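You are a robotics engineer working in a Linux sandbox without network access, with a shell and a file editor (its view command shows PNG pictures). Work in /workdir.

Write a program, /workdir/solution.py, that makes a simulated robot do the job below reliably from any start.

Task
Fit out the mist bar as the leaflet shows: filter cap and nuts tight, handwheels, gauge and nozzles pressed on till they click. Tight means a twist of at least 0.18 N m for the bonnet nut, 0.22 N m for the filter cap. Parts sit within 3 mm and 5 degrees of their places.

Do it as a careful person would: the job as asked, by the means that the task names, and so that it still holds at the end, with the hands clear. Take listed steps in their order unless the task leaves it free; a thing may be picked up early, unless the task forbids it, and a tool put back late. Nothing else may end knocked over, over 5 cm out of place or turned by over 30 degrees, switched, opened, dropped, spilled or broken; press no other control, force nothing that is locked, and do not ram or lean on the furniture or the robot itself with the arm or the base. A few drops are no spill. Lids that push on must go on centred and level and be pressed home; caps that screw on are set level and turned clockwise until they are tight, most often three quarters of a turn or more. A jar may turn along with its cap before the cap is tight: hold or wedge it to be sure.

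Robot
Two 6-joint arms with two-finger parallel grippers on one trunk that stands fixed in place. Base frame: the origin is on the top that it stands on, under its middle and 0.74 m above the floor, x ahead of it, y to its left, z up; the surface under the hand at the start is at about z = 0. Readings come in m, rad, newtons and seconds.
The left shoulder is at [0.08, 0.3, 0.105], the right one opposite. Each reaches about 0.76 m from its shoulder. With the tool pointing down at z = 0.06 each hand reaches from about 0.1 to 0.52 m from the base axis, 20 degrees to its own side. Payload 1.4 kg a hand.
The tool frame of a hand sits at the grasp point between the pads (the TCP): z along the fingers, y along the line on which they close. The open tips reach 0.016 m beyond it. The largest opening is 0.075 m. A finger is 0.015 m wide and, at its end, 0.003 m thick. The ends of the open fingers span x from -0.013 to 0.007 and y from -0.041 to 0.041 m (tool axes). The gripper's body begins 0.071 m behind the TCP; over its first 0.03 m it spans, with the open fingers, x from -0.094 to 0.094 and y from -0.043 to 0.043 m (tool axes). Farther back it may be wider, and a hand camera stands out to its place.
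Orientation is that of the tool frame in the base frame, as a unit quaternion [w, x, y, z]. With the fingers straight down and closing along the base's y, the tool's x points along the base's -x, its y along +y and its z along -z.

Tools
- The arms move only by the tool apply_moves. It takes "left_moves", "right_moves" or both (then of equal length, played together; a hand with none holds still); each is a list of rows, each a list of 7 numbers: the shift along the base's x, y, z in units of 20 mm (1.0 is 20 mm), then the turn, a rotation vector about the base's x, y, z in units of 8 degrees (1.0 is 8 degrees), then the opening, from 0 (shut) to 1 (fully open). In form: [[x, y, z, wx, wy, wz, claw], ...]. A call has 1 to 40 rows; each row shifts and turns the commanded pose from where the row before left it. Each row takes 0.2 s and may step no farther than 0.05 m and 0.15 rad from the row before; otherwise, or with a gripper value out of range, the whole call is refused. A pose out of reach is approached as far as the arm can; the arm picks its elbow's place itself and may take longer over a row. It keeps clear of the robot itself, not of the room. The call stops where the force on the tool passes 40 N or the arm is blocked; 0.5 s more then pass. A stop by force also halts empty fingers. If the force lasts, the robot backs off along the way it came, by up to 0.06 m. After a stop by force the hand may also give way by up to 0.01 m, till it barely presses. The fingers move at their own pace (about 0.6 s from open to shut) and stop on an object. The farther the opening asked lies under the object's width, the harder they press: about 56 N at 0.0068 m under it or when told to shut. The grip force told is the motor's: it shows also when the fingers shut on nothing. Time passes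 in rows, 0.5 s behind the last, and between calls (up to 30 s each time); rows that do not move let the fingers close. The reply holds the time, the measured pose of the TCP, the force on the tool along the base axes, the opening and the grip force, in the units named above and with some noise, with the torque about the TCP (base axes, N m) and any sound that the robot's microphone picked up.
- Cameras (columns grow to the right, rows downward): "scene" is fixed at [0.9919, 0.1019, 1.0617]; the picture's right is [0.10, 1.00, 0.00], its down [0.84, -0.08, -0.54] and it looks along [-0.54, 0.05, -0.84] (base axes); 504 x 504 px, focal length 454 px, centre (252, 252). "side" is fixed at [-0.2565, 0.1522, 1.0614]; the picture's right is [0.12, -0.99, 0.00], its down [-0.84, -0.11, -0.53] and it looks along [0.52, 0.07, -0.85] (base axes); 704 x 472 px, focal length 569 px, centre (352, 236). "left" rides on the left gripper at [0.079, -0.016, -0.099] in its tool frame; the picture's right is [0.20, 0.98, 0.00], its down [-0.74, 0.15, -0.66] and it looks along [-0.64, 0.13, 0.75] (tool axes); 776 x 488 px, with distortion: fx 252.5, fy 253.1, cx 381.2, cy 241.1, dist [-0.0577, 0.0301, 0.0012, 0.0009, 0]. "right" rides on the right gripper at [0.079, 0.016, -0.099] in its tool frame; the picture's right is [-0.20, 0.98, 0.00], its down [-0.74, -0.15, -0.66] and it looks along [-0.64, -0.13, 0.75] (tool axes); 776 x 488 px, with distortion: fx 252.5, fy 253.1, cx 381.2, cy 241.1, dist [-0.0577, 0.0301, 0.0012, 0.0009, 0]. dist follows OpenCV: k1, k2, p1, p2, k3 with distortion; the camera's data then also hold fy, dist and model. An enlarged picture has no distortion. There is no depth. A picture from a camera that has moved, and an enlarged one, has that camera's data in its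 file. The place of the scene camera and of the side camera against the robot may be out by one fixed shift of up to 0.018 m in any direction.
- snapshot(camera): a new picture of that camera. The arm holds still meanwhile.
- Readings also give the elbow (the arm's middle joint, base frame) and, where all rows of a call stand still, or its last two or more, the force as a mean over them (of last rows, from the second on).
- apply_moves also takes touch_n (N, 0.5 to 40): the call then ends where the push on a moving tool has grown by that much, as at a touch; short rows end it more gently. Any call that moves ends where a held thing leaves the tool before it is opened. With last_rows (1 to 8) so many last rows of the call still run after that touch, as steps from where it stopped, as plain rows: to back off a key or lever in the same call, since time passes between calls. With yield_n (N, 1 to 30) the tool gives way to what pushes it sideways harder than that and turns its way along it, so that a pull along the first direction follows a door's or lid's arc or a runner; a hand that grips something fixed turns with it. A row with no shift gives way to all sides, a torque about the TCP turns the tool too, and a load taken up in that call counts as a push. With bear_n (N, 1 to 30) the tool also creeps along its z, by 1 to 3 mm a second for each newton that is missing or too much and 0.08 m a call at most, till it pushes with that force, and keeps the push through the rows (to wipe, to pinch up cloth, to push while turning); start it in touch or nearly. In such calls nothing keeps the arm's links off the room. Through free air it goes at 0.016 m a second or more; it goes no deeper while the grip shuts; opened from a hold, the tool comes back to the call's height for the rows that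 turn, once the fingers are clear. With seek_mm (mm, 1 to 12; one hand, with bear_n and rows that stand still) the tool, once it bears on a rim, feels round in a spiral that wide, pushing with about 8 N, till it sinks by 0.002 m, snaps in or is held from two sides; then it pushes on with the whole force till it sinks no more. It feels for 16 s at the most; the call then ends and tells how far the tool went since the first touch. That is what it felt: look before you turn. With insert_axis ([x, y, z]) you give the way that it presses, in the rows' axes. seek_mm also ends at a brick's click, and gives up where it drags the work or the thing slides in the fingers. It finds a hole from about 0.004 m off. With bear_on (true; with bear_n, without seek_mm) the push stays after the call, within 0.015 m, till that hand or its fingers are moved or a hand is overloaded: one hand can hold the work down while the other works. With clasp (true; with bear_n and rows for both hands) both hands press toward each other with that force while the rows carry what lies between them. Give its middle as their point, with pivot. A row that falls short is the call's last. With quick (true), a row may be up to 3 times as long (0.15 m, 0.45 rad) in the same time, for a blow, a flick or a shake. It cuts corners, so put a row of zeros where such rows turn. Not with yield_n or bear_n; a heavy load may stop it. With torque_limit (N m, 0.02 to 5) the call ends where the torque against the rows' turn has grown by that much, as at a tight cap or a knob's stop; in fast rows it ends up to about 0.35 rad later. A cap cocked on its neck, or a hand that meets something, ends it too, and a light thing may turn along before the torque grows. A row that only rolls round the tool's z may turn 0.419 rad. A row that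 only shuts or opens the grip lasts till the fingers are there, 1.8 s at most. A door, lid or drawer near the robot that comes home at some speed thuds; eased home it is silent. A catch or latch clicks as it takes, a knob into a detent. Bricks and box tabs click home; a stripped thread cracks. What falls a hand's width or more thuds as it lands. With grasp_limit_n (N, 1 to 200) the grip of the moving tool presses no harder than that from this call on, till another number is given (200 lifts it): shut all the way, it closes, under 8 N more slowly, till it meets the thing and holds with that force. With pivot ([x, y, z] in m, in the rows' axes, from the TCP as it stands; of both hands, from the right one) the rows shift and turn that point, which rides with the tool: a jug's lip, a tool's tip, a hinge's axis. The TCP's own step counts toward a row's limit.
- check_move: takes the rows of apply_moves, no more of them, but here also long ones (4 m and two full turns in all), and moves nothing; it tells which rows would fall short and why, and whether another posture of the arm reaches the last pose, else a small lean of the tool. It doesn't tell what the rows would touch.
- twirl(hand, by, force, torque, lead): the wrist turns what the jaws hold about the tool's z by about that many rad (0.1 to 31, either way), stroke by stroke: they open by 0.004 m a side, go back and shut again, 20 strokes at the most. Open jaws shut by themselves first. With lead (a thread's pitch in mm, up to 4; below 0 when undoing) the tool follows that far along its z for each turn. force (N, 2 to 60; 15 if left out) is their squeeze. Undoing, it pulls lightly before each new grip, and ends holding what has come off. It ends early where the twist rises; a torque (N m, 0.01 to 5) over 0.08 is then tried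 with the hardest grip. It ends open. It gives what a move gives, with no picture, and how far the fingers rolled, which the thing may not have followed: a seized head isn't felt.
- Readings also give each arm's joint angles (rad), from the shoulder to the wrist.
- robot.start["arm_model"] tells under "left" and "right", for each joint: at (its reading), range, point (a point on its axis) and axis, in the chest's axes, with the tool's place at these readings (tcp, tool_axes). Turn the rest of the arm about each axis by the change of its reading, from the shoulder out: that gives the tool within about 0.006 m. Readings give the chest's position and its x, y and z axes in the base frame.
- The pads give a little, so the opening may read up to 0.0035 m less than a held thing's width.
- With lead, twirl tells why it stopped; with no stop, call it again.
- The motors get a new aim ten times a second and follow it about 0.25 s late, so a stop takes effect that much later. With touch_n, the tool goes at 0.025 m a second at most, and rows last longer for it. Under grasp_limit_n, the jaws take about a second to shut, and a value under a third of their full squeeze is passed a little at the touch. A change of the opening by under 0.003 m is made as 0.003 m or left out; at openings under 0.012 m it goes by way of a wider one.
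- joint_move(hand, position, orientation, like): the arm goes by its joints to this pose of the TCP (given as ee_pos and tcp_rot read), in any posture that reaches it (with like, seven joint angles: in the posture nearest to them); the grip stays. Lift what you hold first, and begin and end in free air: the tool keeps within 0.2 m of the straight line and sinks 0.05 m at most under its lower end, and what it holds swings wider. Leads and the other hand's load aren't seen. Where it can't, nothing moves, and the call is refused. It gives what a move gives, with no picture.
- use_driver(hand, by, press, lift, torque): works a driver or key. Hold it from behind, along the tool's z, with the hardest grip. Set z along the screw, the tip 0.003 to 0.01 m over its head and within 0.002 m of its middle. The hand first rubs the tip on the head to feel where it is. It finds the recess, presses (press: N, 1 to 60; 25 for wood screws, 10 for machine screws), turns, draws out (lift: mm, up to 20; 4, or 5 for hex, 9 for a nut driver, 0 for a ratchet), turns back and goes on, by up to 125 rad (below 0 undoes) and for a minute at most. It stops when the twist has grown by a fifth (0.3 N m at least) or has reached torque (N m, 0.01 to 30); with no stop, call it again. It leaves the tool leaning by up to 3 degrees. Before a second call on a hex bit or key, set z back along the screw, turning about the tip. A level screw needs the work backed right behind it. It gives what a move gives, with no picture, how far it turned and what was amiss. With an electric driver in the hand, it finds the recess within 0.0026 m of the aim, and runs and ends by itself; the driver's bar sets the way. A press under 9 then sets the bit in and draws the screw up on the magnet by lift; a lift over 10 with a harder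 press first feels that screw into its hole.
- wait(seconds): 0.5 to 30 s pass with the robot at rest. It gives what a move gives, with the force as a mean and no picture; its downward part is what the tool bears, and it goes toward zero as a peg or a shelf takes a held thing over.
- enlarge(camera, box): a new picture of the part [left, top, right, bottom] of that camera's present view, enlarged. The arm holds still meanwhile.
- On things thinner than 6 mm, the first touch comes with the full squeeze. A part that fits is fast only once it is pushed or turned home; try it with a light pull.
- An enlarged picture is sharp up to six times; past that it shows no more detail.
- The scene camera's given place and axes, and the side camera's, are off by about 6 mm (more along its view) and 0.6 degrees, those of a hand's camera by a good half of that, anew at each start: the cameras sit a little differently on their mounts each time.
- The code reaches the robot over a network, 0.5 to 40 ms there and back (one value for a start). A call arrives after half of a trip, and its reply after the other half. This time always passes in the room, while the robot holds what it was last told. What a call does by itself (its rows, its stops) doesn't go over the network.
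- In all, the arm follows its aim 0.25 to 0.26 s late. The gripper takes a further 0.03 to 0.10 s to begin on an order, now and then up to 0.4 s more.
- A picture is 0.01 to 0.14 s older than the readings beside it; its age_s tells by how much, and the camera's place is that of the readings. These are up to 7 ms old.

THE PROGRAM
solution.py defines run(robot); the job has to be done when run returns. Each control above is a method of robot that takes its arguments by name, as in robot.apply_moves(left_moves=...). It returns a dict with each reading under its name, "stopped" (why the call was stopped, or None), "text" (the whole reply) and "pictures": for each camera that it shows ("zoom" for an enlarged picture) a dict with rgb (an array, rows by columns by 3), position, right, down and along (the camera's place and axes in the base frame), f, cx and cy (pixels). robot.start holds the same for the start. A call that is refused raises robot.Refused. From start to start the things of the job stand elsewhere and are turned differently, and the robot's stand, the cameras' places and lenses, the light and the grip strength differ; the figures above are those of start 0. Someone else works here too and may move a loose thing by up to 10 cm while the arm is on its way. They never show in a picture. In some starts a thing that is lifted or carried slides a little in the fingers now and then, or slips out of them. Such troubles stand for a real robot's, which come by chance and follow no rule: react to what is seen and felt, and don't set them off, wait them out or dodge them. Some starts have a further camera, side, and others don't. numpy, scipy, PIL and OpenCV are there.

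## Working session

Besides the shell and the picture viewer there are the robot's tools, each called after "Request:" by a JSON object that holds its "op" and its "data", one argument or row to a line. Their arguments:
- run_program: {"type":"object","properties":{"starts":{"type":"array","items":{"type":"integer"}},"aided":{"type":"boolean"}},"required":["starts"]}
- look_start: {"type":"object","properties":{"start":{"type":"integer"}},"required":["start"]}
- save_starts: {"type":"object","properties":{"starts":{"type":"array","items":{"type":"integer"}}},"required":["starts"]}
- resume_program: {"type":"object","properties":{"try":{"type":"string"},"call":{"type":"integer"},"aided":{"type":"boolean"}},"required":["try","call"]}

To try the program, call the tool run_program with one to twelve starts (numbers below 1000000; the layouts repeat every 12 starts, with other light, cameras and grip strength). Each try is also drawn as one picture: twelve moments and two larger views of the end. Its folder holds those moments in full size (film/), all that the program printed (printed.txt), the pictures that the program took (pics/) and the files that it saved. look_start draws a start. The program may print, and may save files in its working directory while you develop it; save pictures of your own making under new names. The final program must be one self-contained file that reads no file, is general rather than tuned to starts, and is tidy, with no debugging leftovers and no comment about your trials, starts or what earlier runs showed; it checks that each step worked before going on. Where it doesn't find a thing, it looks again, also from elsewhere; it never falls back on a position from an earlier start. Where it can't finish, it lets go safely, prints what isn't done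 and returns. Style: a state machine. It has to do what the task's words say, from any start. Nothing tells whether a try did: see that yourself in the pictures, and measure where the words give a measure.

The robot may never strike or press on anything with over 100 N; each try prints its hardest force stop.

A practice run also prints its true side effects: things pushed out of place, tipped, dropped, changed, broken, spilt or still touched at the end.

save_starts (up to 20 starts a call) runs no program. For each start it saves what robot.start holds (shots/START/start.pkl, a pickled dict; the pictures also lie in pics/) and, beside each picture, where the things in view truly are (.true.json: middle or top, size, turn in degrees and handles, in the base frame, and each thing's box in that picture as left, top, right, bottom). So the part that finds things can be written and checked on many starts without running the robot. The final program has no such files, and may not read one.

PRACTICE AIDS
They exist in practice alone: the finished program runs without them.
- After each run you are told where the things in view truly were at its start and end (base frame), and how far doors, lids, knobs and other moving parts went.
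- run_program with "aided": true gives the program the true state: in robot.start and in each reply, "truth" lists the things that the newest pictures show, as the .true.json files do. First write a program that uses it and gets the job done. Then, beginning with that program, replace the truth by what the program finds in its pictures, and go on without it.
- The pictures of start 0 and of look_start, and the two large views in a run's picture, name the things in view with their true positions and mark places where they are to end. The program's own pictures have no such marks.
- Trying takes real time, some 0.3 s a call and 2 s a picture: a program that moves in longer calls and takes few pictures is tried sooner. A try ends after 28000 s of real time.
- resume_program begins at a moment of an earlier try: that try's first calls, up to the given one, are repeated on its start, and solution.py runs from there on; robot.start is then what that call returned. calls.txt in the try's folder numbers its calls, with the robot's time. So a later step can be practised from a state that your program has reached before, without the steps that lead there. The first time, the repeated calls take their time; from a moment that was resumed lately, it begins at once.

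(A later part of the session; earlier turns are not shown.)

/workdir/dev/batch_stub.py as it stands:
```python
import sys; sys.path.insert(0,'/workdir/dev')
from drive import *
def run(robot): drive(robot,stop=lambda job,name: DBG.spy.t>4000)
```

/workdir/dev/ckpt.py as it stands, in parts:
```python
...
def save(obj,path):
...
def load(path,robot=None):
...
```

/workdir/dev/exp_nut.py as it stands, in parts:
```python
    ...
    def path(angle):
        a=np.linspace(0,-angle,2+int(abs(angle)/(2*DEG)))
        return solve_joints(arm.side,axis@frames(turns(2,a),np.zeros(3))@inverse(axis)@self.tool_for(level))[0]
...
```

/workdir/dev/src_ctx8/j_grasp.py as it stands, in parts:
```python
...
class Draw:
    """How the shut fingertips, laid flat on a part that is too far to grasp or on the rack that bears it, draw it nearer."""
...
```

View /workdir/v/m.png

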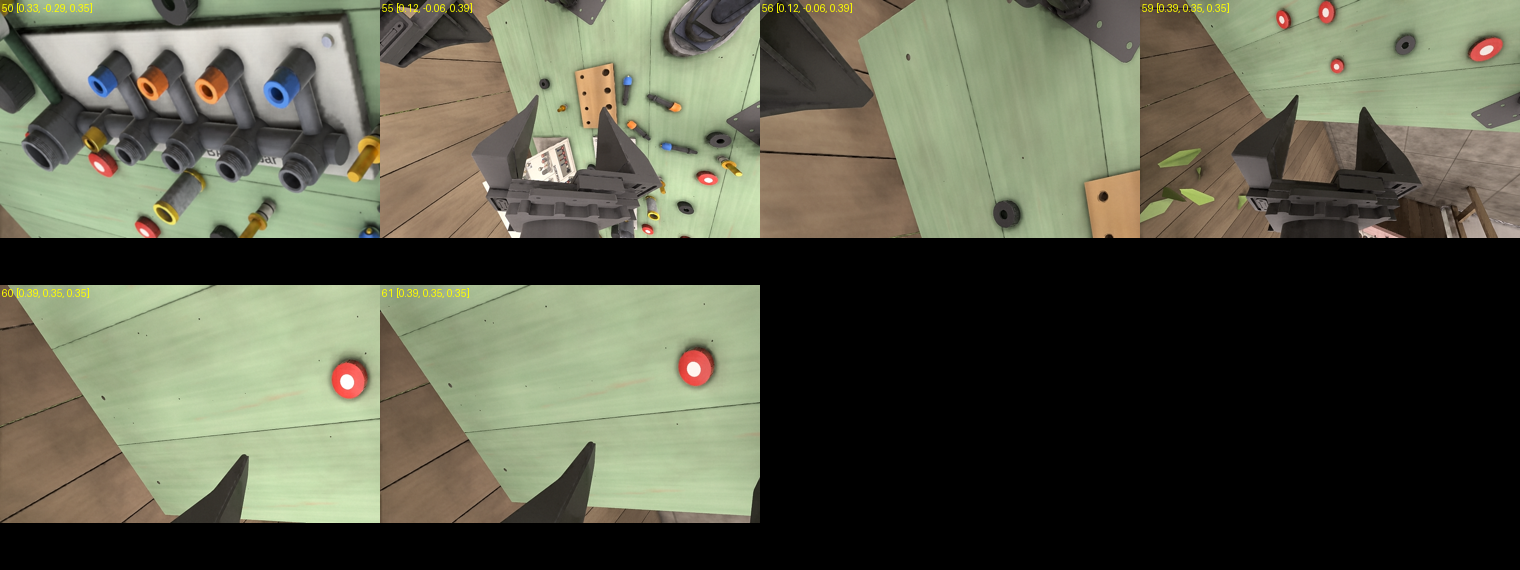

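```bash
cd /workdir && cat > dev/pc.py <<'E'
"""pc.py RUN_start firstcall lastcall [cols width]: montage of the program's pictures by call number"""
import sys,glob,os,json
from PIL import Image,ImageDraw
d='/workdir/runs/'+sys.argv[1]; a,b=int(sys.argv[2]),int(sys.argv[3])
cols=int(sys.argv[4]) if len(sys.argv)>4 else 6; w=int(sys.argv[5]) if len(sys.argv)>5 else 250; h=w*488//776
calls=[l.split() for l in open(d+'/calls.txt') if l.split()[-1]=='enlarge']
fs=sorted(glob.glob(d+'/pics/*_zoom.png'),key=lambda f:int(os.path.basename(f).split('_')[0]))
print(len(calls),len(fs))
ps=[(int(c[0]),c[1],f) for c,f in zip(calls,fs) if a<=int(c[0])<=b]
m=Image.new('RGB',(cols*w,-(-len(ps)//cols)*h))
for i,(n,t,f) in enumerate(ps):
    im=Image.open(f).convert('RGB'); im.thumbnail((w,h)); m.paste(im,(i%cols*w,i//cols*h))
    j=json.load(open(f[:-3]+'json')); ImageDraw.Draw(m).text((i%cols*w+2,i//cols*h+2),f"{n} {os.path.basename(f)[:-9]} {t}s {[round(x,2) for x in j['position']]}",fill=(255,255,0))
m.save('/workdir/v/m.png'); print(len(ps),m.size)
E
python dev/pc.py 057_start86 100 191 4 380; ls runs/057_start86/pics/*zoom.png | wc -l; ls runs/057_start86/pics/*zoom.png | xargs -n1 basename | cut -d_ -f1 | sort -n | tr '\n' ' '
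```

```text
231 231
17 (1520, 1190)
231
004 005 008 009 011 012 015 016 018 021 023 026 030 031 034 035 038 039 042 045 048 050 055 056 059 060 061 064 067 071 072 075 078 079 080 081 084 090 103 105 106 108 135 140 142 159 162 163 165 166 168 195 198 211 212 216 217 220 221 223 225 227 229 232 234 235 238 239 240 241 242 244 245 247 250 251 253 255 256 258 259 260 262 267 268 273 279 287 289 290 316 320 328 331 332 353 358 360 375 378 379 399 405 407 418 421 422 446 452 461 463 464 466 563 567 575 579 580 582 670 675 685 688 689 691 771 777 779 787 789 790 792 883 889 898 900 901 920 925 926 929 930 934 944 948 949 967 972 982 985 986 1003 1009 1011 1029 1031 1032 1054 1058 1060 1076 1078 1079 1101 1106 1120 1124 1137 1141 1158 1160 1161 1188 1193 1204 1207 1216 1217 1219 1220 1224 1225 1227 1228 1233 1243 1245 1254 1259 1269 1271 1272 1296 1300 1309 1311 1313 1323 1324 1326 1327 1328 1333 1364 1369 1380 1382 1393 1394 1396 1397 1402 1410 1413 1418 1423 1434 1437 1438 1453 1455 1483 1489 1501 1504 1513 1517 1525 1527 1528 1552 
```

View /workdir/v/m.png

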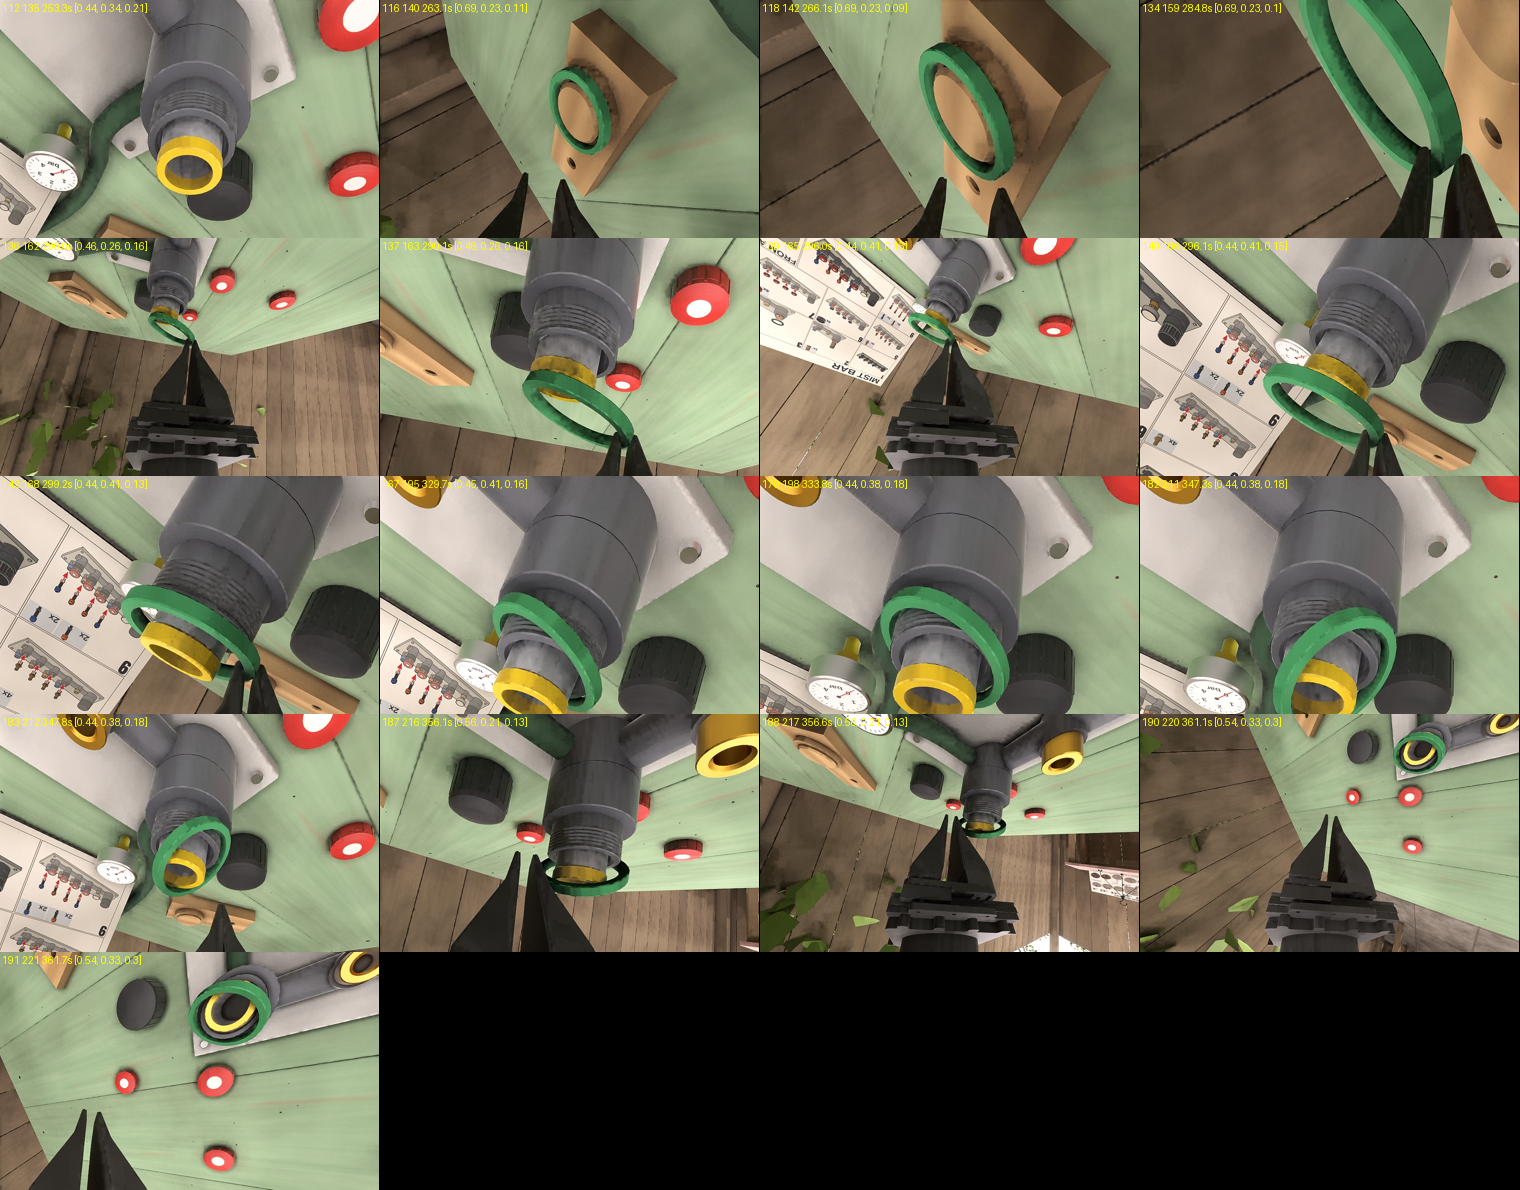

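```bash
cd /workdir
awk '{print $1,$2,$4}' runs/057_start95/calls.txt | awk '$3=="enlarge"{printf "%s:%s ", $1,int($2)}' | cut -c1100- | fold -w 200
```

```text
47 1051:2147 1052:2148 1059:2168 1066:2177 1070:2187 1080:2200 1084:2209 1110:2238 1113:2249 1114:2250 1136:2277 1140:2281 1150:2295 1154:2300 1164:2314 1168:2319 1179:2335 1183:2340 1194:2356 1198:23
61 1202:2372 1204:2375 1211:2384 1213:2391 1215:2393 1226:2406 1230:2413 1243:2428 1245:2437 1246:2437 1271:2470 1275:2480 1287:2496 1289:2499 1301:2514 1306:2528 1315:2539 1317:2548 1318:2548 1320:25
50 1322:2552 1343:2582 1347:2593 1356:2604 1358:2611 1370:2625 1374:2634 1383:2645 1386:2654 1387:2654 1389:2656 1410:2685 1414:2698 1420:2707 1422:2712 1424:2714 1434:2726 1438:2733 1448:2746 1450:27
55 1451:2755 1474:2786 
```

View /workdir/runs/057_start95/film.png

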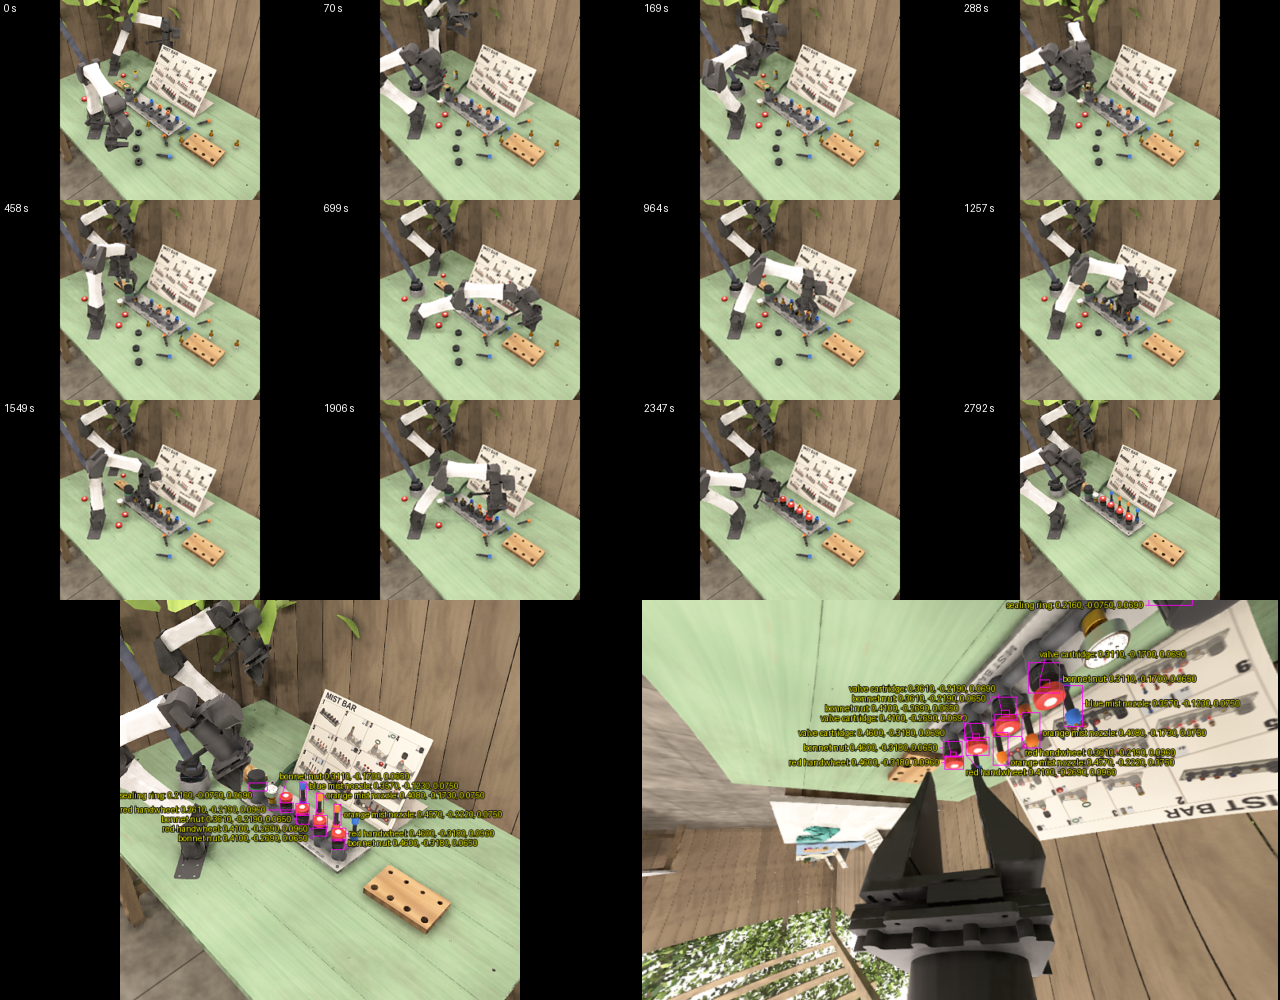

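```bash
cd /workdir && python dev/pc.py 057_start95 1100 1205 4 380; sed -n 1113,1205p runs/057_start95/calls.txt | awk '{printf "%s:%s:%s ", $1,$2,substr($4,1,2)}' | fold -w 200
```

```text
201 201
15 (1520, 952)
1113:2249.8:en 1114:2250.0:en 1115:2251.4:ap 1116:2252.7:ap 1117:2254.1:ap 1118:2255.4:ap 1119:2256.8:ap 1120:2258.1:ap 1121:2259.1:ap 1122:2260.0:ap 1123:2260.9:ap 1124:2261.9:ap 1125:2262.8:ap 1126:
2263.8:ap 1127:2264.5:ap 1128:2267.4:ap 1129:2269.4:ap 1130:2270.9:ap 1131:2272.5:ap 1132:2274.0:ap 1133:2274.8:ap 1134:2275.6:jo 1135:2276.9:ap 1136:2277.0:en 1137:2278.2:ap 1138:2279.3:ap 1139:2281.
7:ap 1140:2281.7:en 1141:2285.0:ap 1142:2286.3:ap 1143:2288.3:ap 1144:2289.8:ap 1145:2291.4:ap 1146:2292.9:ap 1147:2293.7:ap 1148:2294.5:jo 1149:2295.8:ap 1150:2295.8:en 1151:2297.0:ap 1152:2298.4:ap 
1153:2300.7:ap 1154:2300.8:en 1155:2303.8:ap 1156:2305.2:ap 1157:2307.2:ap 1158:2308.8:ap 1159:2310.3:ap 1160:2311.9:ap 1161:2312.6:ap 1162:2313.4:jo 1163:2314.8:ap 1164:2314.8:en 1165:2316.0:ap 1166:
2317.3:ap 1167:2319.8:ap 1168:2319.8:en 1169:2322.9:ap 1170:2324.3:ap 1171:2326.2:ap 1172:2327.8:ap 1173:2329.4:ap 1174:2330.7:ap 1175:2332.3:ap 1176:2333.0:ap 1177:2333.8:jo 1178:2335.2:ap 1179:2335.
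2:en 1180:2336.4:ap 1181:2337.8:ap 1182:2340.1:ap 1183:2340.2:en 1184:2343.2:ap 1185:2344.6:ap 1186:2346.7:ap 1187:2348.7:ap 1188:2350.2:ap 1189:2351.6:ap 1190:2353.5:ap 1191:2354.3:ap 1192:2355.1:jo 
1193:2356.4:ap 1194:2356.4:en 1195:2357.7:ap 1196:2359.0:ap 1197:2361.3:ap 1198:2361.4:en 1199:2364.9:jo 1200:2366.3:ap 1201:2372.9:ap 1202:2372.9:en 1203:2375.3:ap 1204:2375.3:en 1205:2377.8:ap 
```

View /workdir/v/m.png

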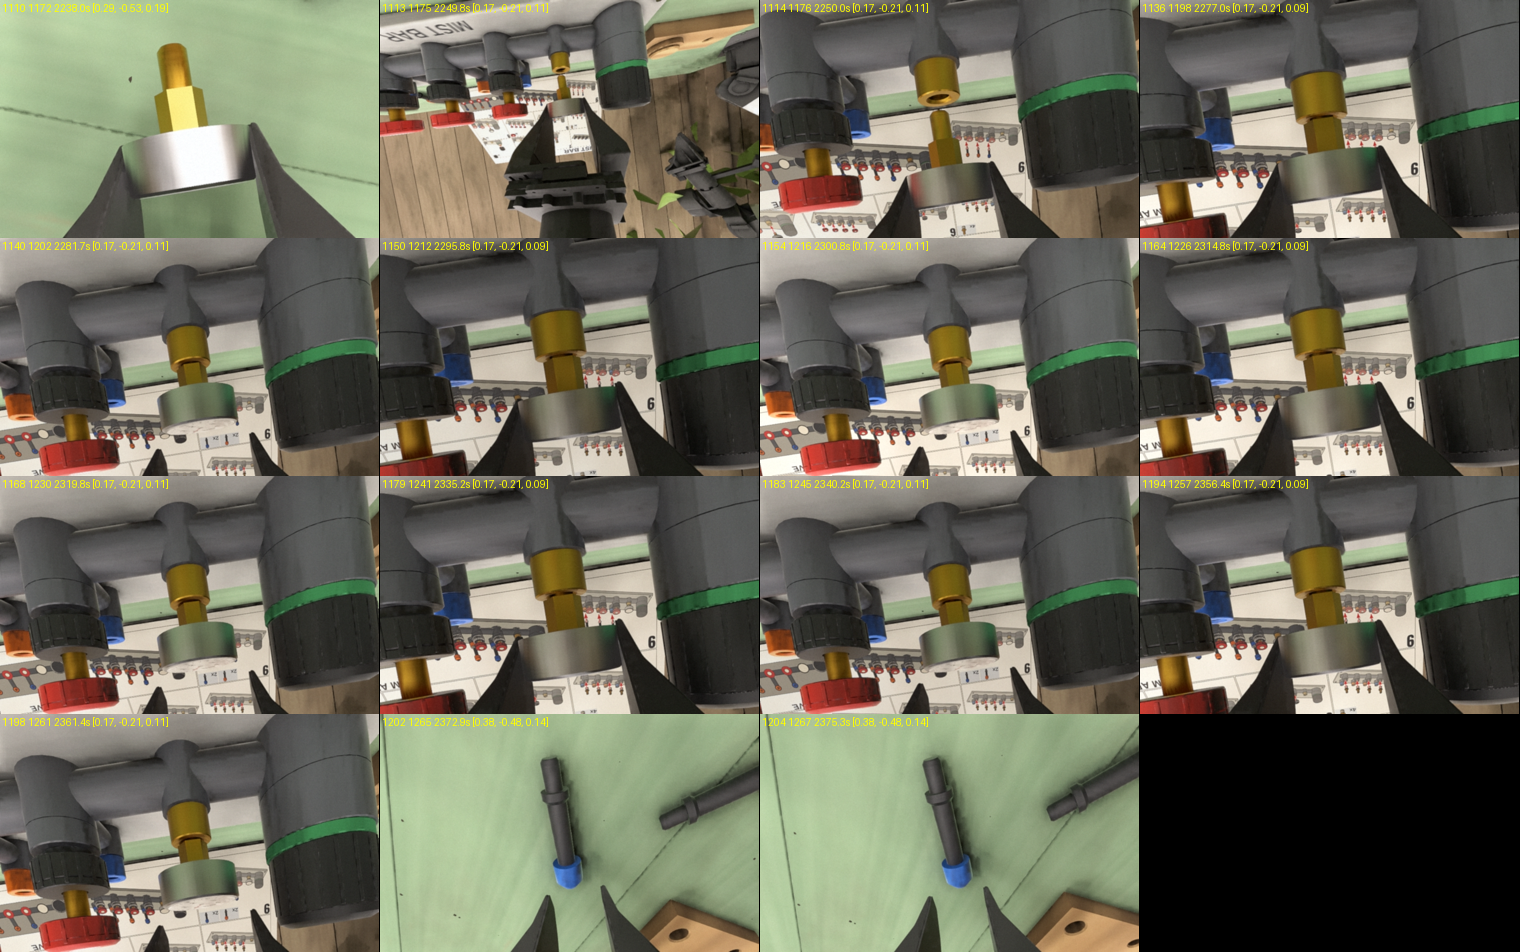

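```bash
cd /workdir && cat src/g_arm.py
```

```text
# ---------------------------------------------------------------- arms

VERBOSE = False  #D
OPEN, STRETCHED = 0.075, 0.65
FAST, SLOW = 0.04, 0.01
STIFFNESS = np.array([80.0, 80, 80, 10, 10, 10])
FRICTION, FRICTION_PER_LOAD = np.array([8, 5, 9, 10, 12, 11]) * MM, np.array([2, 2, 1.5, 7, 7, 7]) * MM
FLEX = np.array([1.1, 1.0, 3.0, 5.0]) * MM
PLAY, SAG = np.array([1.5, 1, 0.4, 1, 1, 1.6]) * MM, np.array([0, -2, -2, -2, 0, 0]) * MM


class Calibration:
    """A Kalman filter for the place of the bar, and for each arm's joint offsets, camera mount, give under load and play at the base."""

    def __init__(self):
        self.state = np.r_[np.zeros(3), np.zeros(12), FLEX, PLAY[0], np.zeros(12), FLEX, PLAY[0]]
        self.loosen()

    def loosen(self):
        arm = [0.01, 0.012, 0.02, 0.03, 0.03, 0.06] + [0.004] * 3 + [0.006] * 3 + [0.0004, 0.0005, 0.003, 0.003, 0.0011]
        self.doubt = np.diag(np.r_[0.02, 0.02, 0.06, arm, arm] ** 2)

    def of(self, side, state=None):
        return (self.state if state is None else state)[3:].reshape(2, -1)[int(side == "right")]

    def bar(self, state=None):
        x, y, yaw = (self.state if state is None else state)[:3]
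        return frame(rot_z(yaw), (x, y, 0))

    def slopes(self, pose_of):
        """How a pose, given as a function of the state, changes with it."""
        pose = pose_of(self.state)
        return np.array([step_between(pose, pose_of(self.state + step)) for step in np.eye(len(self.state)) * 1e-6]).T / 1e-6

    def learn(self, view, solids, seen, others, noise, guess, least=0.45):
        """Fits solids to a view; `seen` gives their pose as a function of the state. Returns the fit if it is sound."""
        pose, slopes = seen(self.state), self.slopes(seen)
        doubt = slopes @ self.doubt @ slopes.T + noise
        reach = np.clip(2.5 * math.sqrt(np.linalg.eigvalsh(doubt[:3, :3])[-1]), 2 * MM, 0.014)
        fit = Fit(view, Body(solids, pose), others, doubt, reach, guess(pose, reach))
        if fit.match < least or fit.points < 30:
            return None
        softening = np.linalg.inv(np.eye(6) + fit.knowledge @ noise)
        self.doubt = np.linalg.inv(np.linalg.inv(self.doubt) + slopes.T @ softening @ fit.knowledge @ slopes)
        self.doubt = (self.doubt + self.doubt.T) / 2
        self.state = self.state + self.doubt @ slopes.T @ softening @ fit.evidence
        return fit


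class Arm:
    """One arm. Poses and joint angles are the true ones as far as the calibration knows them; the aim that is
    sent to the motors leads them by each joint's sag, friction and play."""

    def __init__(self, robot, side, calibration):
        self.robot, self.side, self.calibration = robot, side, calibration
        self.lens = robot.start["pictures"][side]
        self.read, self.lag = None, np.zeros(6)
        self.stickiness, self.push = np.ones(6), np.zeros(6)
        self.take(robot.start)
        self.aim, self.opening, self.adrift, self.heard = self.read.copy(), OPEN, False, ""
        self.mount = inverse(tool_pose(side, self.read)) @ picture_pose(self.lens)
        self.held, self.failures = None, []

    def take(self, reply):
        """Keeps the readings of a reply."""
        side, sign = self.side, -SIDES[self.side]
        q = reply[side + "_joint angles"]
        rough = np.array([sign * q[0], q[1], q[3], q[4], sign * (q[5] - math.pi / 2), sign * q[6]])
        slopes = jacobian(side, rough)[:3]
        read = rough + slopes.T @ np.linalg.solve(slopes @ slopes.T + 0.12 ** 2 * np.eye(3), reply[side + "_ee_pos"] - tool_pose(side, rough)[:3, 3])
        if self.read is not None:
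            self.lag = np.clip(self.lag - (read - self.read) / np.maximum(self.play(), 0.4 * MM), -1, 1)
        self.read, self.gap = read, reply[side + "_finger_gap"]
        self.wrench = np.r_[reply[side + "_contact_force"], reply[side + "_torque"]]
        self.reply = reply

    def play(self, state=None):
        """How far each joint stays behind its reading once it moves; `lag` is the share of that which is taken up."""
        return np.r_[self.calibration.of(self.side, state)[16], PLAY[1:]]

    def bias(self, torques, state=None):
        """How far the joints are beyond their readings when they bear these torques."""
        own = self.calibration.of(self.side, state)
        return own[:6] + np.r_[0, own[12:16], 0] * torques

    def true(self, reading, state=None):
        read, lag = reading
        return read + lag * self.play(state) + self.bias(gravity(self.side, read), state)

    @property
    def joints(self):
        return self.read + self.lag * self.play() + self.bias(gravity(self.side, self.read) - torques_for(self.side, self.read, self.push))

    @property
    def pose(self):
        return tool_pose(self.side, self.joints)

    def camera_in_tool(self, state=None):
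        return stepped(self.mount, self.calibration.of(self.side, state)[6:12])

    def camera(self, reading, state=None):
        return tool_pose(self.side, self.true(reading, state)) @ self.camera_in_tool(state)

    def row(self, step):
        return np.r_[step / np.repeat([0.02, 8 * DEG], 3), self.opening / OPEN].tolist()

    def rows_to(self, aims):
        rows, last = [], self.aim
        for aim in aims:
            span = step_between(*tool_pose(self.side, np.array([last, aim])))
            count = 1 + int(max(norm(span[:3]) / 0.042, norm(span[3:]) / 0.13, np.abs(aim - last).max() / 0.2))
            poses = tool_pose(self.side, np.linspace(last, aim, count + 1))
            rows += [self.row(step_between(a, b)) for a, b in itertools.pairwise(poses)]
            last = aim
        return rows

    def solve(self, poses):
        """The joint angles for tool poses, and how far inside the motors' ranges they are (below 0: out of reach)."""
        joints, beyond = solve_joints(self.side, poses)
        return joints, self.inside(joints) - beyond

    def inside(self, joints):
        reading = joints - self.bias(0)
        return np.minimum(reading - LOWEST, HIGHEST - reading).min(-1)

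    def raised(self, tools, by):
        """Tool poses so much higher. With the arm nearly stretched they swing up about its shoulder, to stay within reach."""
        joints, far = self.solve(tools)[0], np.linalg.norm(tools[..., :2, 3] - shoulder(self.side)[:2], axis=-1) - LINKS[1, 0]
        swung = by * np.interp(joints[..., 2], (0.9, 1.3), (1, 0))
        joints[..., 1] -= swung / far
        return frames(np.eye(3), np.multiply.outer(by - swung, UP)) @ tool_pose(self.side, joints)

    def anchor(self):
        """Tells the motors their aim outright, as after a call that was cut short it is unknown."""
        pose = tool_pose(self.side, self.aim)
        turn = np.roll(Rotation.from_matrix(pose[:3, :3]).as_quat(), 1)
        with contextlib.suppress(self.robot.Refused):
            self.take(self.robot.joint_move(hand=self.side, position=pose[:3, 3].tolist(), orientation=turn.tolist(),
                                            like=self.reply[self.side + "_joint angles"]))
            self.adrift = False

    def send(self, aims, opening=None, **options):
        """Plays aims (joint angles as read) as rows. Tells whether all of them were played."""
        if self.adrift:
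            self.anchor()
        aims = np.clip(aims, LOWEST - [0, 0, 0.07, 0, 0, 0], HIGHEST)
        self.opening = self.opening if opening is None else float(np.clip(opening, 0, OPEN))
        rows, self.aim = self.rows_to(aims), aims[-1]
        for first in range(0, len(rows), 40):
            reply = self.robot.apply_moves(**{self.side + "_moves": rows[first:first + 40]}, **options)
            self.take(reply)
            self.heard += " ".join(line for line in reply["text"].splitlines() if "heard" in line)
            if reply["stopped"] or "out of reach" in reply["text"]:
                note('cut short:', reply['stopped'], [l for l in reply['text'].splitlines() if 'reach' in l])  #D
                self.aim, self.adrift, self.push = self.read.copy(), True, np.zeros(6)
                return False
        return True

    def rows_of(self, legs):
        """The joint angles, row by row, along legs: each is a path of joint angles and its pace in metres a row."""
        goals = [self.joints]
        for path, pace in legs:
            goals += list(eased(self.side, np.r_[goals[-1:], np.atleast_2d(path)], pace))
        return np.array(goals)

    def leads(self, goals, pushes):
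        """The aims that take the joints through some goals while the tool pushes, and for the last of them each joint's
        friction, the way it goes and the angle at which it took that way."""
        aims, last, turned, way, slack = [], goals[0], goals[0], np.zeros(6), -self.lag
        for goal, push in zip(goals[1:], pushes):
            moved = np.abs(goal - last) > 1.5 * MM
            turned = np.where(moved & (np.sign(goal - last) != way), last, turned)
            way, last = np.where(moved, np.sign(goal - last), way), np.where(moved, goal, last)
            slack = np.where(way == 0, slack, way)
            load = torques_for(self.side, goal, push)
            borne = gravity(self.side, goal) - load
            aims.append(goal - self.bias(borne) + SAG + slack * self.play() + way * self.friction(borne) + load / STIFFNESS)
        return aims, self.friction(borne), way, turned

    def reaches(self, *legs):
        """Asks the robot whether it would follow some legs without meeting itself."""
        if self.adrift:
            self.anchor()
        aims = np.array(self.leads(self.rows_of(legs), itertools.repeat(np.zeros(6)))[0])
        poses = tool_pose(self.side, np.r_[[self.aim], aims[::-(1 + len(aims) // 40)][::-1]])
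        rows = [self.row(step_between(a, b)) for a, b in itertools.pairwise(poses)]
        return "every row is in reach" in self.robot.check_move(**{self.side + "_moves": rows})["text"]

    def follow(self, *legs, rest=2, free=True, push=(0,) * 6, **options):
        """Goes along legs while its push (a force, and its moment about the base's origin) changes to the one given.
        In free air it learns the joints' friction."""
        goals, push = list(self.rows_of(legs)), np.array(push, float)
        ramp = 1 + int(norm(push[:3] - self.push[:3]) / 3)
        goals += goals[-1:] * max(ramp + 1 - len(goals), 0)
        aims, friction, way, turned = self.leads(goals, [self.push + (push - self.push) * min(row / ramp, 1) for row in range(1, len(goals))])
        self.push = push
        played = self.send(aims + aims[-1:] * rest + [aims[-1] - way * friction], **options)
        short = (goals[-1] - self.joints) * (np.abs(goals[-1] - turned) > 12 * MM) * np.abs(way)
        note('   short', short * 1e3, 'way', way.astype(int), 'free' if free else '') if VERBOSE else 0  #D
        if played and free and goals[-1][2] > 1.1 and legs and legs[-1][1] < FAST:
            self.stickiness = np.clip(self.stickiness * (1 + 0.08 * way * np.clip(short, -8 * MM, 8 * MM) / friction), 0.7, 1.4)
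        return played

    def exerted(self):  #D
        return np.linalg.lstsq(jacobian(self.side, self.joints).T, STIFFNESS * (self.aim - self.read - SAG), rcond=1e-3)[0]  #D
  #D
    def dip(self, point, depth):
        """Lowers a point of the tool by the shoulder joint alone, step by step till it is there or stands on something.
        The other joints stick and keep it on its way."""
        top, first, slope = carry(self.pose, point)[2], self.joints[1], -self.slopes(point)[2, 1]
        friction, aim = self.friction(gravity(self.side, self.read))[1], self.aim.copy()
        aim[1] = self.read[1] + SAG[1] + 0.7 * friction
        for _ in range(16):
            sunk = top - carry(self.pose, point)[2]
            wrist_gave, shoulder_lags = (self.joints[1] - first) * slope - sunk, ((aim - self.read - SAG)[1] - 1.25 * friction) * slope
            if depth - sunk < 0.6 * MM or wrist_gave > 1.3 * MM or shoulder_lags > 3 * MM:
                break
            aim[1] += np.clip(0.85 * (depth - sunk), 1.2 * MM, 3 * MM) / slope
            if not self.send([aim] * 2):
                return
        note('   dip', depth * 1e3, 'left', (depth - sunk) * 1e3, 'gave', wrist_gave * 1e3, 'calls', _, 'lead', (aim - self.read - SAG)[1] / friction)  #D
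        aim[1] = self.read[1] + SAG[1]
        self.send([aim])

    def friction(self, torques):
        """By how much the aim has to lead each joint to move it while it bears these torques."""
        return (FRICTION + FRICTION_PER_LOAD * np.abs(torques)) * self.stickiness

    def doubt_in_height(self, tool):
        """By how much the shoulder's friction may leave the tool above or below a pose."""
        joints = self.solve(tool)[0]
        return 2 * MM + self.friction(gravity(self.side, joints))[1] * abs(jacobian(self.side, joints)[2, 1]) / 2

    def slopes(self, point):
        """How a point of the tool moves with each joint."""
        slopes = jacobian(self.side, self.joints)
        return slopes[:3] + np.cross(slopes[3:].T, self.pose[:3, :3] @ point).T

    def line_to(self, pose, start=None):
        """The joint angles along a straight line to a pose of the tool."""
        start = self.pose if start is None else start
        span = step_between(start, pose)
        count = 1 + int(max(norm(span[:3]) / 0.004, norm(span[3:]) / 0.04))
        return solve_joints(self.side, np.array([stepped(start, span * (i + 1) / count) for i in range(count)]))[0]

    def go(self, pose, pace=0.015, **options):
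        return self.follow((self.line_to(pose), pace), **options)

    def unswung(self, pose, point):
        """A pose, leaned a little about a point of the tool where that spares a move of the base joint, which moves coarsely."""
        swing, wrist, pivot = self.joints[0], carry(pose, -TCP), carry(pose, point)
        sideways = np.array([-math.sin(swing), math.cos(swing), 0])
        axis = np.cross(wrist - pivot, sideways)
        lean = -axis * ((wrist - shoulder(self.side)) @ sideways) / (axis @ axis)
        return frame(rot_vec(lean), pivot) @ shifted(pose, -pivot) if norm(lean) < 1.3 * DEG else pose

    def nudge(self, point, goal, within):
        """Turns the wrist, which moves more finely than the arm, till a dip would take a point of the tool to a goal."""
        misses = [np.inf] * 2
        for _ in range(6):
            slopes, miss = self.slopes(point)[:, [1, 3, 4]], goal - carry(self.pose, point)
            turn = np.linalg.solve(slopes.T @ slopes + 0.01 ** 2 * np.eye(3), slopes.T @ miss)[1:]
            misses.append(norm(miss - slopes[:, 0] * miss[2] / slopes[2, 0]))
            if misses[-1] < within or misses[-1] > 0.9 * misses[-3] > 2 * within:
                break
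            if not self.follow((self.joints + np.r_[0, 0, 0, np.clip(turn, -0.03, 0.03), 0], FAST)):
                break
        return misses[-1] < within

    def creep(self, point, goal):
        """Lowers a point of the tool to a goal by small joint moves of the shoulder and the wrist, as rows make the
        nearly stretched arm jump. Tells whether it got there."""
        for _ in range(40):
            slopes, miss = self.slopes(point)[:, [1, 3, 4]], goal - carry(self.pose, point)
            lengths = np.linalg.norm(slopes, axis=0)
            left = np.maximum(np.linalg.solve(slopes.T @ slopes + 0.02 ** 2 * np.eye(3), slopes.T @ miss) * lengths, [0, -1, -1])
            note('   creep', miss * 1e3, left * 1e3, self.read[1:5] * 1e3, (self.aim - self.read)[1:5] * 1e3)  #D
            if np.abs(left).max() < 1.5 * MM or (self.aim - self.read)[1] > 0.08:
                break
            step = np.sign(left) * np.clip(0.3 * np.abs(left), MM, 4 * MM) * (np.abs(left) > MM)
            self.aim = self.aim + np.eye(6)[:, [1, 3, 4]] @ (step / lengths)
            self.anchor()
        return np.abs(left).max() < 4 * MM

    def grip(self, opening, **options):
        """Works the fingers while the arm stands still."""
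        self.send([self.aim] * 3, opening, **options)

    def look(self, points=None, margin=0.01, closest=6):
        """A picture from the hand, enlarged on some points (`closest` times at most) if any are given."""
        height, width = self.lens["rgb"].shape[:2]
        reading = (self.read, self.lag)
        pose = self.camera(reading)
        low, high = np.zeros(2), np.array([width, height], float)
        if points is not None:
            local = carry(inverse(pose), np.atleast_2d(points))
            depth = np.maximum(local[:, 2:], 0.03)
            slope = np.clip(local[:, :2] / depth, -1.5, 1.5)
            square = (slope ** 2).sum(1, keepdims=True)
            k1, k2 = self.lens["dist"][:2]
            pixels = slope * (1 + k1 * square + k2 * square ** 2) * self.lens["f"] + [self.lens["cx"], self.lens["cy"]]
            rim = margin / depth * self.lens["f"]
            first, last = (pixels - rim).min(0), (pixels + rim).max(0)
            half = high / 2 * np.clip(((last - first) / high).max(), 1 / closest, 1)
            middle = np.clip((first + last) / 2, half, high - half)
            low, high = np.maximum(middle - half, 0), np.minimum(middle + half, high)
        reply = self.robot.enlarge(camera=self.side, box=[*map(float, low), *map(float, high)])
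        view = View(reply["pictures"]["zoom"], pose)
        view.arm, view.reading, view.gap, view.zoom = self, reading, self.gap, width / (high - low)[0]
        return view


def pushing(point, force):
    """A downward push at a point."""
    return -force * np.r_[UP, np.cross(point, UP)]


def eased(side, path, pace):
    """The rows that lead along a path of joint angles, beginning and ending gently."""
    travel = np.linalg.norm(np.diff(tool_pose(side, path)[:, :3, 3], axis=0), axis=1)
    along = np.r_[0, np.cumsum(np.maximum(travel, 0.3 * np.linalg.norm(np.diff(path, axis=0), axis=1)) + 1e-9)]
    count = math.ceil(along[-1] / pace) + 2 * (along[-1] > pace)
    steps = np.minimum(np.minimum(np.arange(count) + 1, count - np.arange(count)), 3)
    return np.array([np.interp(np.cumsum(steps) / steps.sum() * along[-1], along, angles) for angles in path.T]).T


def picture_pose(picture):
    axes = np.c_[picture["right"], picture["down"], picture["along"]]
    return frame(Rotation.from_matrix(axes).as_matrix(), picture["position"])
```

```bash
cd /workdir && cp dev/batch_stub.py solution.py && rm -rf dev/src_run58 && cp -r src dev/src_run58
```

```text
(no output)
```

Request:
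{"op": "run_program", "data": {
  "starts": [84,85,86,95],
  "aided": true
}}

```text
start 84: the program ran to its end; ended at 2848 s after 1609 calls; force stops 0; side effects: none; picture: runs/058_start84/film.png
truly, at the start (base frame, m): valve cartridge middle [0.51, 0.036, 0.029], turned -9.0 degrees; valve cartridge middle [0.272, 0.087, 0.029], turned 44.0 degrees; valve cartridge middle [0.351, -0.147, 0.029], turned -65.0 degrees; valve cartridge middle [0.368, -0.069, 0.029], turned 32.0 degrees; filter screen middle [0.367, 0.513, 0.031], turned -134.0 degrees; sealing ring middle [0.75, 0.312, 0.031], turned -146.0 degrees; bonnet nut middle [0.292, 0.164, 0.008], turned -31.0 degrees; red handwheel middle [0.285, 0.283, 0.008], turned 165.0 degrees; blue mist nozzle middle [0.189, 0.042, 0.009], turned 128.0 degrees; bonnet nut middle [0.221, 0.127, 0.008], turned 142.0 degrees; red handwheel middle [0.522, 0.398, 0.008], turned 20.0 degrees; orange mist nozzle middle [0.415, -0.02, 0.009], turned -139.0 degrees; bonnet nut middle [0.155, -0.032, 0.008], turned -79.0 degrees; red handwheel middle [0.428, 0.277, 0.008], turned 141.0 degrees; orange mist nozzle middle [0.22, -0.012, 0.009], turned -20.0 degrees; bonnet nut middle [0.136, 0.209, 0.008], turned 161.0 degrees
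truly, at the end (base frame, m): valve cartridge middle [0.318, 0.036, 0.069], turned -99.0 degrees; valve cartridge middle [0.417, 0.134, 0.069], turned 4.0 degrees; valve cartridge middle [0.467, 0.184, 0.069], turned 111.0 degrees; filter screen middle [0.562, 0.279, 0.071], turned 116.0 degrees; sealing ring middle [0.562, 0.278, 0.082], turned -84.0 degrees; bonnet nut middle [0.467, 0.184, 0.065], turned -78.0 degrees; red handwheel middle [0.318, 0.036, 0.096], turned 115.0 degrees; blue mist nozzle middle [0.514, 0.136, 0.075], turned -101.0 degrees; bonnet nut middle [0.417, 0.134, 0.065], turned 76.0 degrees; red handwheel middle [0.417, 0.134, 0.096], turned 10.0 degrees; orange mist nozzle middle [0.415, 0.038, 0.075], turned -92.0 degrees; bonnet nut middle [0.368, 0.085, 0.065], turned -113.0 degrees; red handwheel middle [0.367, 0.085, 0.096], turned -60.0 degrees; orange mist nozzle middle [0.465, 0.088, 0.075], turned 169.0 degrees; bonnet nut middle [0.318, 0.035, 0.065], turned 176.0 degrees; red handwheel middle [0.467, 0.184, 0.096], turned -26.0 degrees
Not done: sealing ring, filter cap, blue nozzle

start 85: the program ran to its end; ended at 2739 s after 1396 calls; force stops 0; side effects: none; picture: runs/058_start85/film.png
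truly, at the start (base frame, m): valve cartridge middle [0.2, -0.006, 0.029], turned -45.0 degrees; valve cartridge middle [0.048, 0.174, 0.029], turned 9.0 degrees; valve cartridge middle [0.561, -0.036, 0.029], turned 59.0 degrees; valve cartridge middle [0.462, 0.116, 0.029], turned 135.0 degrees; filter screen middle [0.453, 0.348, 0.031], turned -111.0 degrees; sealing ring middle [0.364, 0.656, 0.031], turned -108.0 degrees; bonnet nut middle [0.107, 0.502, 0.008], turned -53.0 degrees; red handwheel middle [0.152, 0.436, 0.008], turned -156.0 degrees; blue mist nozzle middle [0.432, 0.266, 0.009], turned 8.0 degrees; bonnet nut middle [0.154, 0.345, 0.008], turned 50.0 degrees; red handwheel middle [0.433, 0.192, 0.008], turned 68.0 degrees; orange mist nozzle middle [0.349, -0.174, 0.009], turned -1.0 degrees; bonnet nut middle [0.19, 0.06, 0.008], turned -3.0 degrees; red handwheel middle [0.143, 0.269, 0.008], turned 159.0 degrees; orange mist nozzle middle [0.485, -0.005, 0.009], turned -147.0 degrees; bonnet nut middle [0.219, 0.204, 0.008], turned -130.0 degrees
truly, at the end (base frame, m): valve cartridge middle [0.3, 0.15, 0.069], turned 86.0 degrees; valve cartridge middle [0.3, 0.29, 0.069], turned -113.0 degrees; valve cartridge middle [0.3, 0.36, 0.069], turned 87.0 degrees; valve cartridge middle [0.3, 0.22, 0.069], turned 152.0 degrees; filter screen middle [0.299, 0.495, 0.071], turned -141.0 degrees; sealing ring middle [0.3, 0.494, 0.069], turned -149.0 degrees; bonnet nut middle [0.3, 0.15, 0.065], turned -39.0 degrees; red handwheel middle [0.3, 0.22, 0.096], turned -86.0 degrees; blue mist nozzle middle [0.366, 0.36, 0.075], turned 29.0 degrees; bonnet nut middle [0.3, 0.29, 0.065], turned 23.0 degrees; red handwheel middle [0.3, 0.36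, 0.096], turned 68.0 degrees; orange mist nozzle middle [0.366, 0.221, 0.075], turned -159.0 degrees; bonnet nut middle [0.3, 0.22, 0.065], turned 70.0 degrees; red handwheel middle [0.3, 0.29, 0.096], turned 19.0 degrees; orange mist nozzle middle [0.366, 0.291, 0.075], turned 169.0 degrees; bonnet nut middle [0.3, 0.36, 0.065], turned 54.0 degrees
All parts are fitted.

start 86: the program ran to its end; ended at 2563 s after 1433 calls; force stops 0; side effects: none; picture: runs/058_start86/film.png
truly, at the start (base frame, m): valve cartridge middle [0.284, 0.063, 0.029], turned -126.0 degrees; valve cartridge middle [0.319, 0.256, 0.029], turned 96.0 degrees; valve cartridge middle [0.162, 0.28, 0.029], turned -30.0 degrees; valve cartridge middle [0.335, -0.136, 0.029], turned 169.0 degrees; filter screen middle [0.408, 0.315, 0.031], turned 56.0 degrees; sealing ring middle [0.799, 0.322, 0.031], turned -110.0 degrees; bonnet nut middle [0.478, 0.099, 0.008], turned 24.0 degrees; red handwheel middle [0.223, 0.31, 0.008], turned -119.0 degrees; blue mist nozzle middle [0.208, 0.2, 0.009], turned -161.0 degrees; bonnet nut middle [0.339, 0.377, 0.008], turned 104.0 degrees; red handwheel middle [0.526, 0.422, 0.008], turned 2.0 degrees; orange mist nozzle middle [0.138, 0.074, 0.009], turned -78.0 degrees; bonnet nut middle [0.133, 0.228, 0.008], turned -44.0 degrees; red handwheel middle [0.441, 0.507, 0.008], turned -172.0 degrees; orange mist nozzle middle [0.236, 0.094, 0.009], turned 88.0 degrees; bonnet nut middle [0.316, -0.247, 0.008], turned 138.0 degrees
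truly, at the end (base frame, m): valve cartridge middle [0.466, 0.255, 0.069], turned -56.0 degrees; valve cartridge middle [0.417, 0.205, 0.069], turned -135.0 degrees; valve cartridge middle [0.318, 0.107, 0.069], turned 8.0 degrees; valve cartridge middle [0.368, 0.156, 0.069], turned -111.0 degrees; filter screen middle [0.563, 0.349, 0.072], turned 107.0 degrees; sealing ring middle [0.565, 0.347, 0.083], turned -104.0 degrees; bonnet nut middle [0.417, 0.205, 0.065], turned 130.0 degrees; red handwheel middle [0.417, 0.205, 0.096], turned 1.0 degrees; blue mist nozzle middle [0.513, 0.208, 0.076], turned 52.0 degrees; bonnet nut middle [0.467, 0.255, 0.065], turned 116.0 degrees; red handwheel middle [0.368, 0.156, 0.096], turned 2.0 degrees; orange mist nozzle middle [0.415, 0.109, 0.075], turned 112.0 degrees; bonnet nut middle [0.368, 0.156, 0.065], turned 19.0 degrees; red handwheel middle [0.466, 0.255, 0.096], turned 88.0 degrees; orange mist nozzle middle [0.464, 0.158, 0.075], turned -127.0 degrees; bonnet nut middle [0.318, 0.106, 0.065], turned -81.0 degrees
Not done: sealing ring, filter cap

start 95: the program ran to its end; ended at 2869 s after 1475 calls; force stops 0; side effects: none; picture: runs/058_start95/film.png
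truly, at the start (base frame, m): valve cartridge middle [0.347, -0.313, 0.029], turned 34.0 degrees; valve cartridge middle [0.522, -0.421, 0.029], turned 149.0 degrees; valve cartridge middle [0.802, -0.44, 0.029], turned -35.0 degrees; valve cartridge middle [0.682, -0.376, 0.029], turned 36.0 degrees; filter screen middle [0.234, 0.168, 0.031], turned -73.0 degrees; sealing ring middle [0.186, 0.042, 0.031], turned -46.0 degrees; bonnet nut middle [0.294, -0.46, 0.008], turned 163.0 degrees; red handwheel middle [0.182, -0.299, 0.008], turned -64.0 degrees; blue mist nozzle middle [0.543, -0.333, 0.009], turned -66.0 degrees; bonnet nut middle [0.314, -0.543, 0.008], turned 20.0 degrees; red handwheel middle [0.207, -0.211, 0.008], turned 20.0 degrees; orange mist nozzle middle [0.66, -0.264, 0.009], turned -159.0 degrees; bonnet nut middle [0.297, -0.354, 0.008], turned -164.0 degrees; red handwheel middle [-0.068, -0.072, 0.008], turned -148.0 degrees; orange mist nozzle middle [0.442, -0.403, 0.009], turned -78.0 degrees; bonnet nut middle [0.463, -0.161, 0.008], turned 66.0 degrees
truly, at the end (base frame, m): valve cartridge middle [0.41, -0.269, 0.069], turned -120.0 degrees; valve cartridge middle [0.46, -0.319, 0.069], turned -171.0 degrees; valve cartridge middle [0.311, -0.17, 0.069], turned 19.0 degrees; valve cartridge middle [0.361, -0.219, 0.069], turned 65.0 degrees; filter screen middle [0.216, -0.075, 0.071], turned -51.0 degrees; sealing ring middle [0.215, -0.074, 0.069], turned -107.0 degrees; bonnet nut middle [0.361, -0.219, 0.065], turned -68.0 degrees; red handwheel middle [0.41, -0.269, 0.096], turned 67.0 degrees; blue mist nozzle middle [0.358, -0.123, 0.075], turned 153.0 degrees; bonnet nut middle [0.41, -0.269, 0.065], turned 89.0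 degrees; red handwheel middle [0.46, -0.319, 0.096], turned 161.0 degrees; orange mist nozzle middle [0.408, -0.173, 0.075], turned 166.0 degrees; bonnet nut middle [0.46, -0.318, 0.065], turned -83.0 degrees; red handwheel middle [0.361, -0.219, 0.096], turned 32.0 degrees; orange mist nozzle middle [0.457, -0.222, 0.075], turned 172.0 degrees; bonnet nut middle [0.311, -0.17, 0.065], turned 52.0 degrees
All parts are fitted.
```

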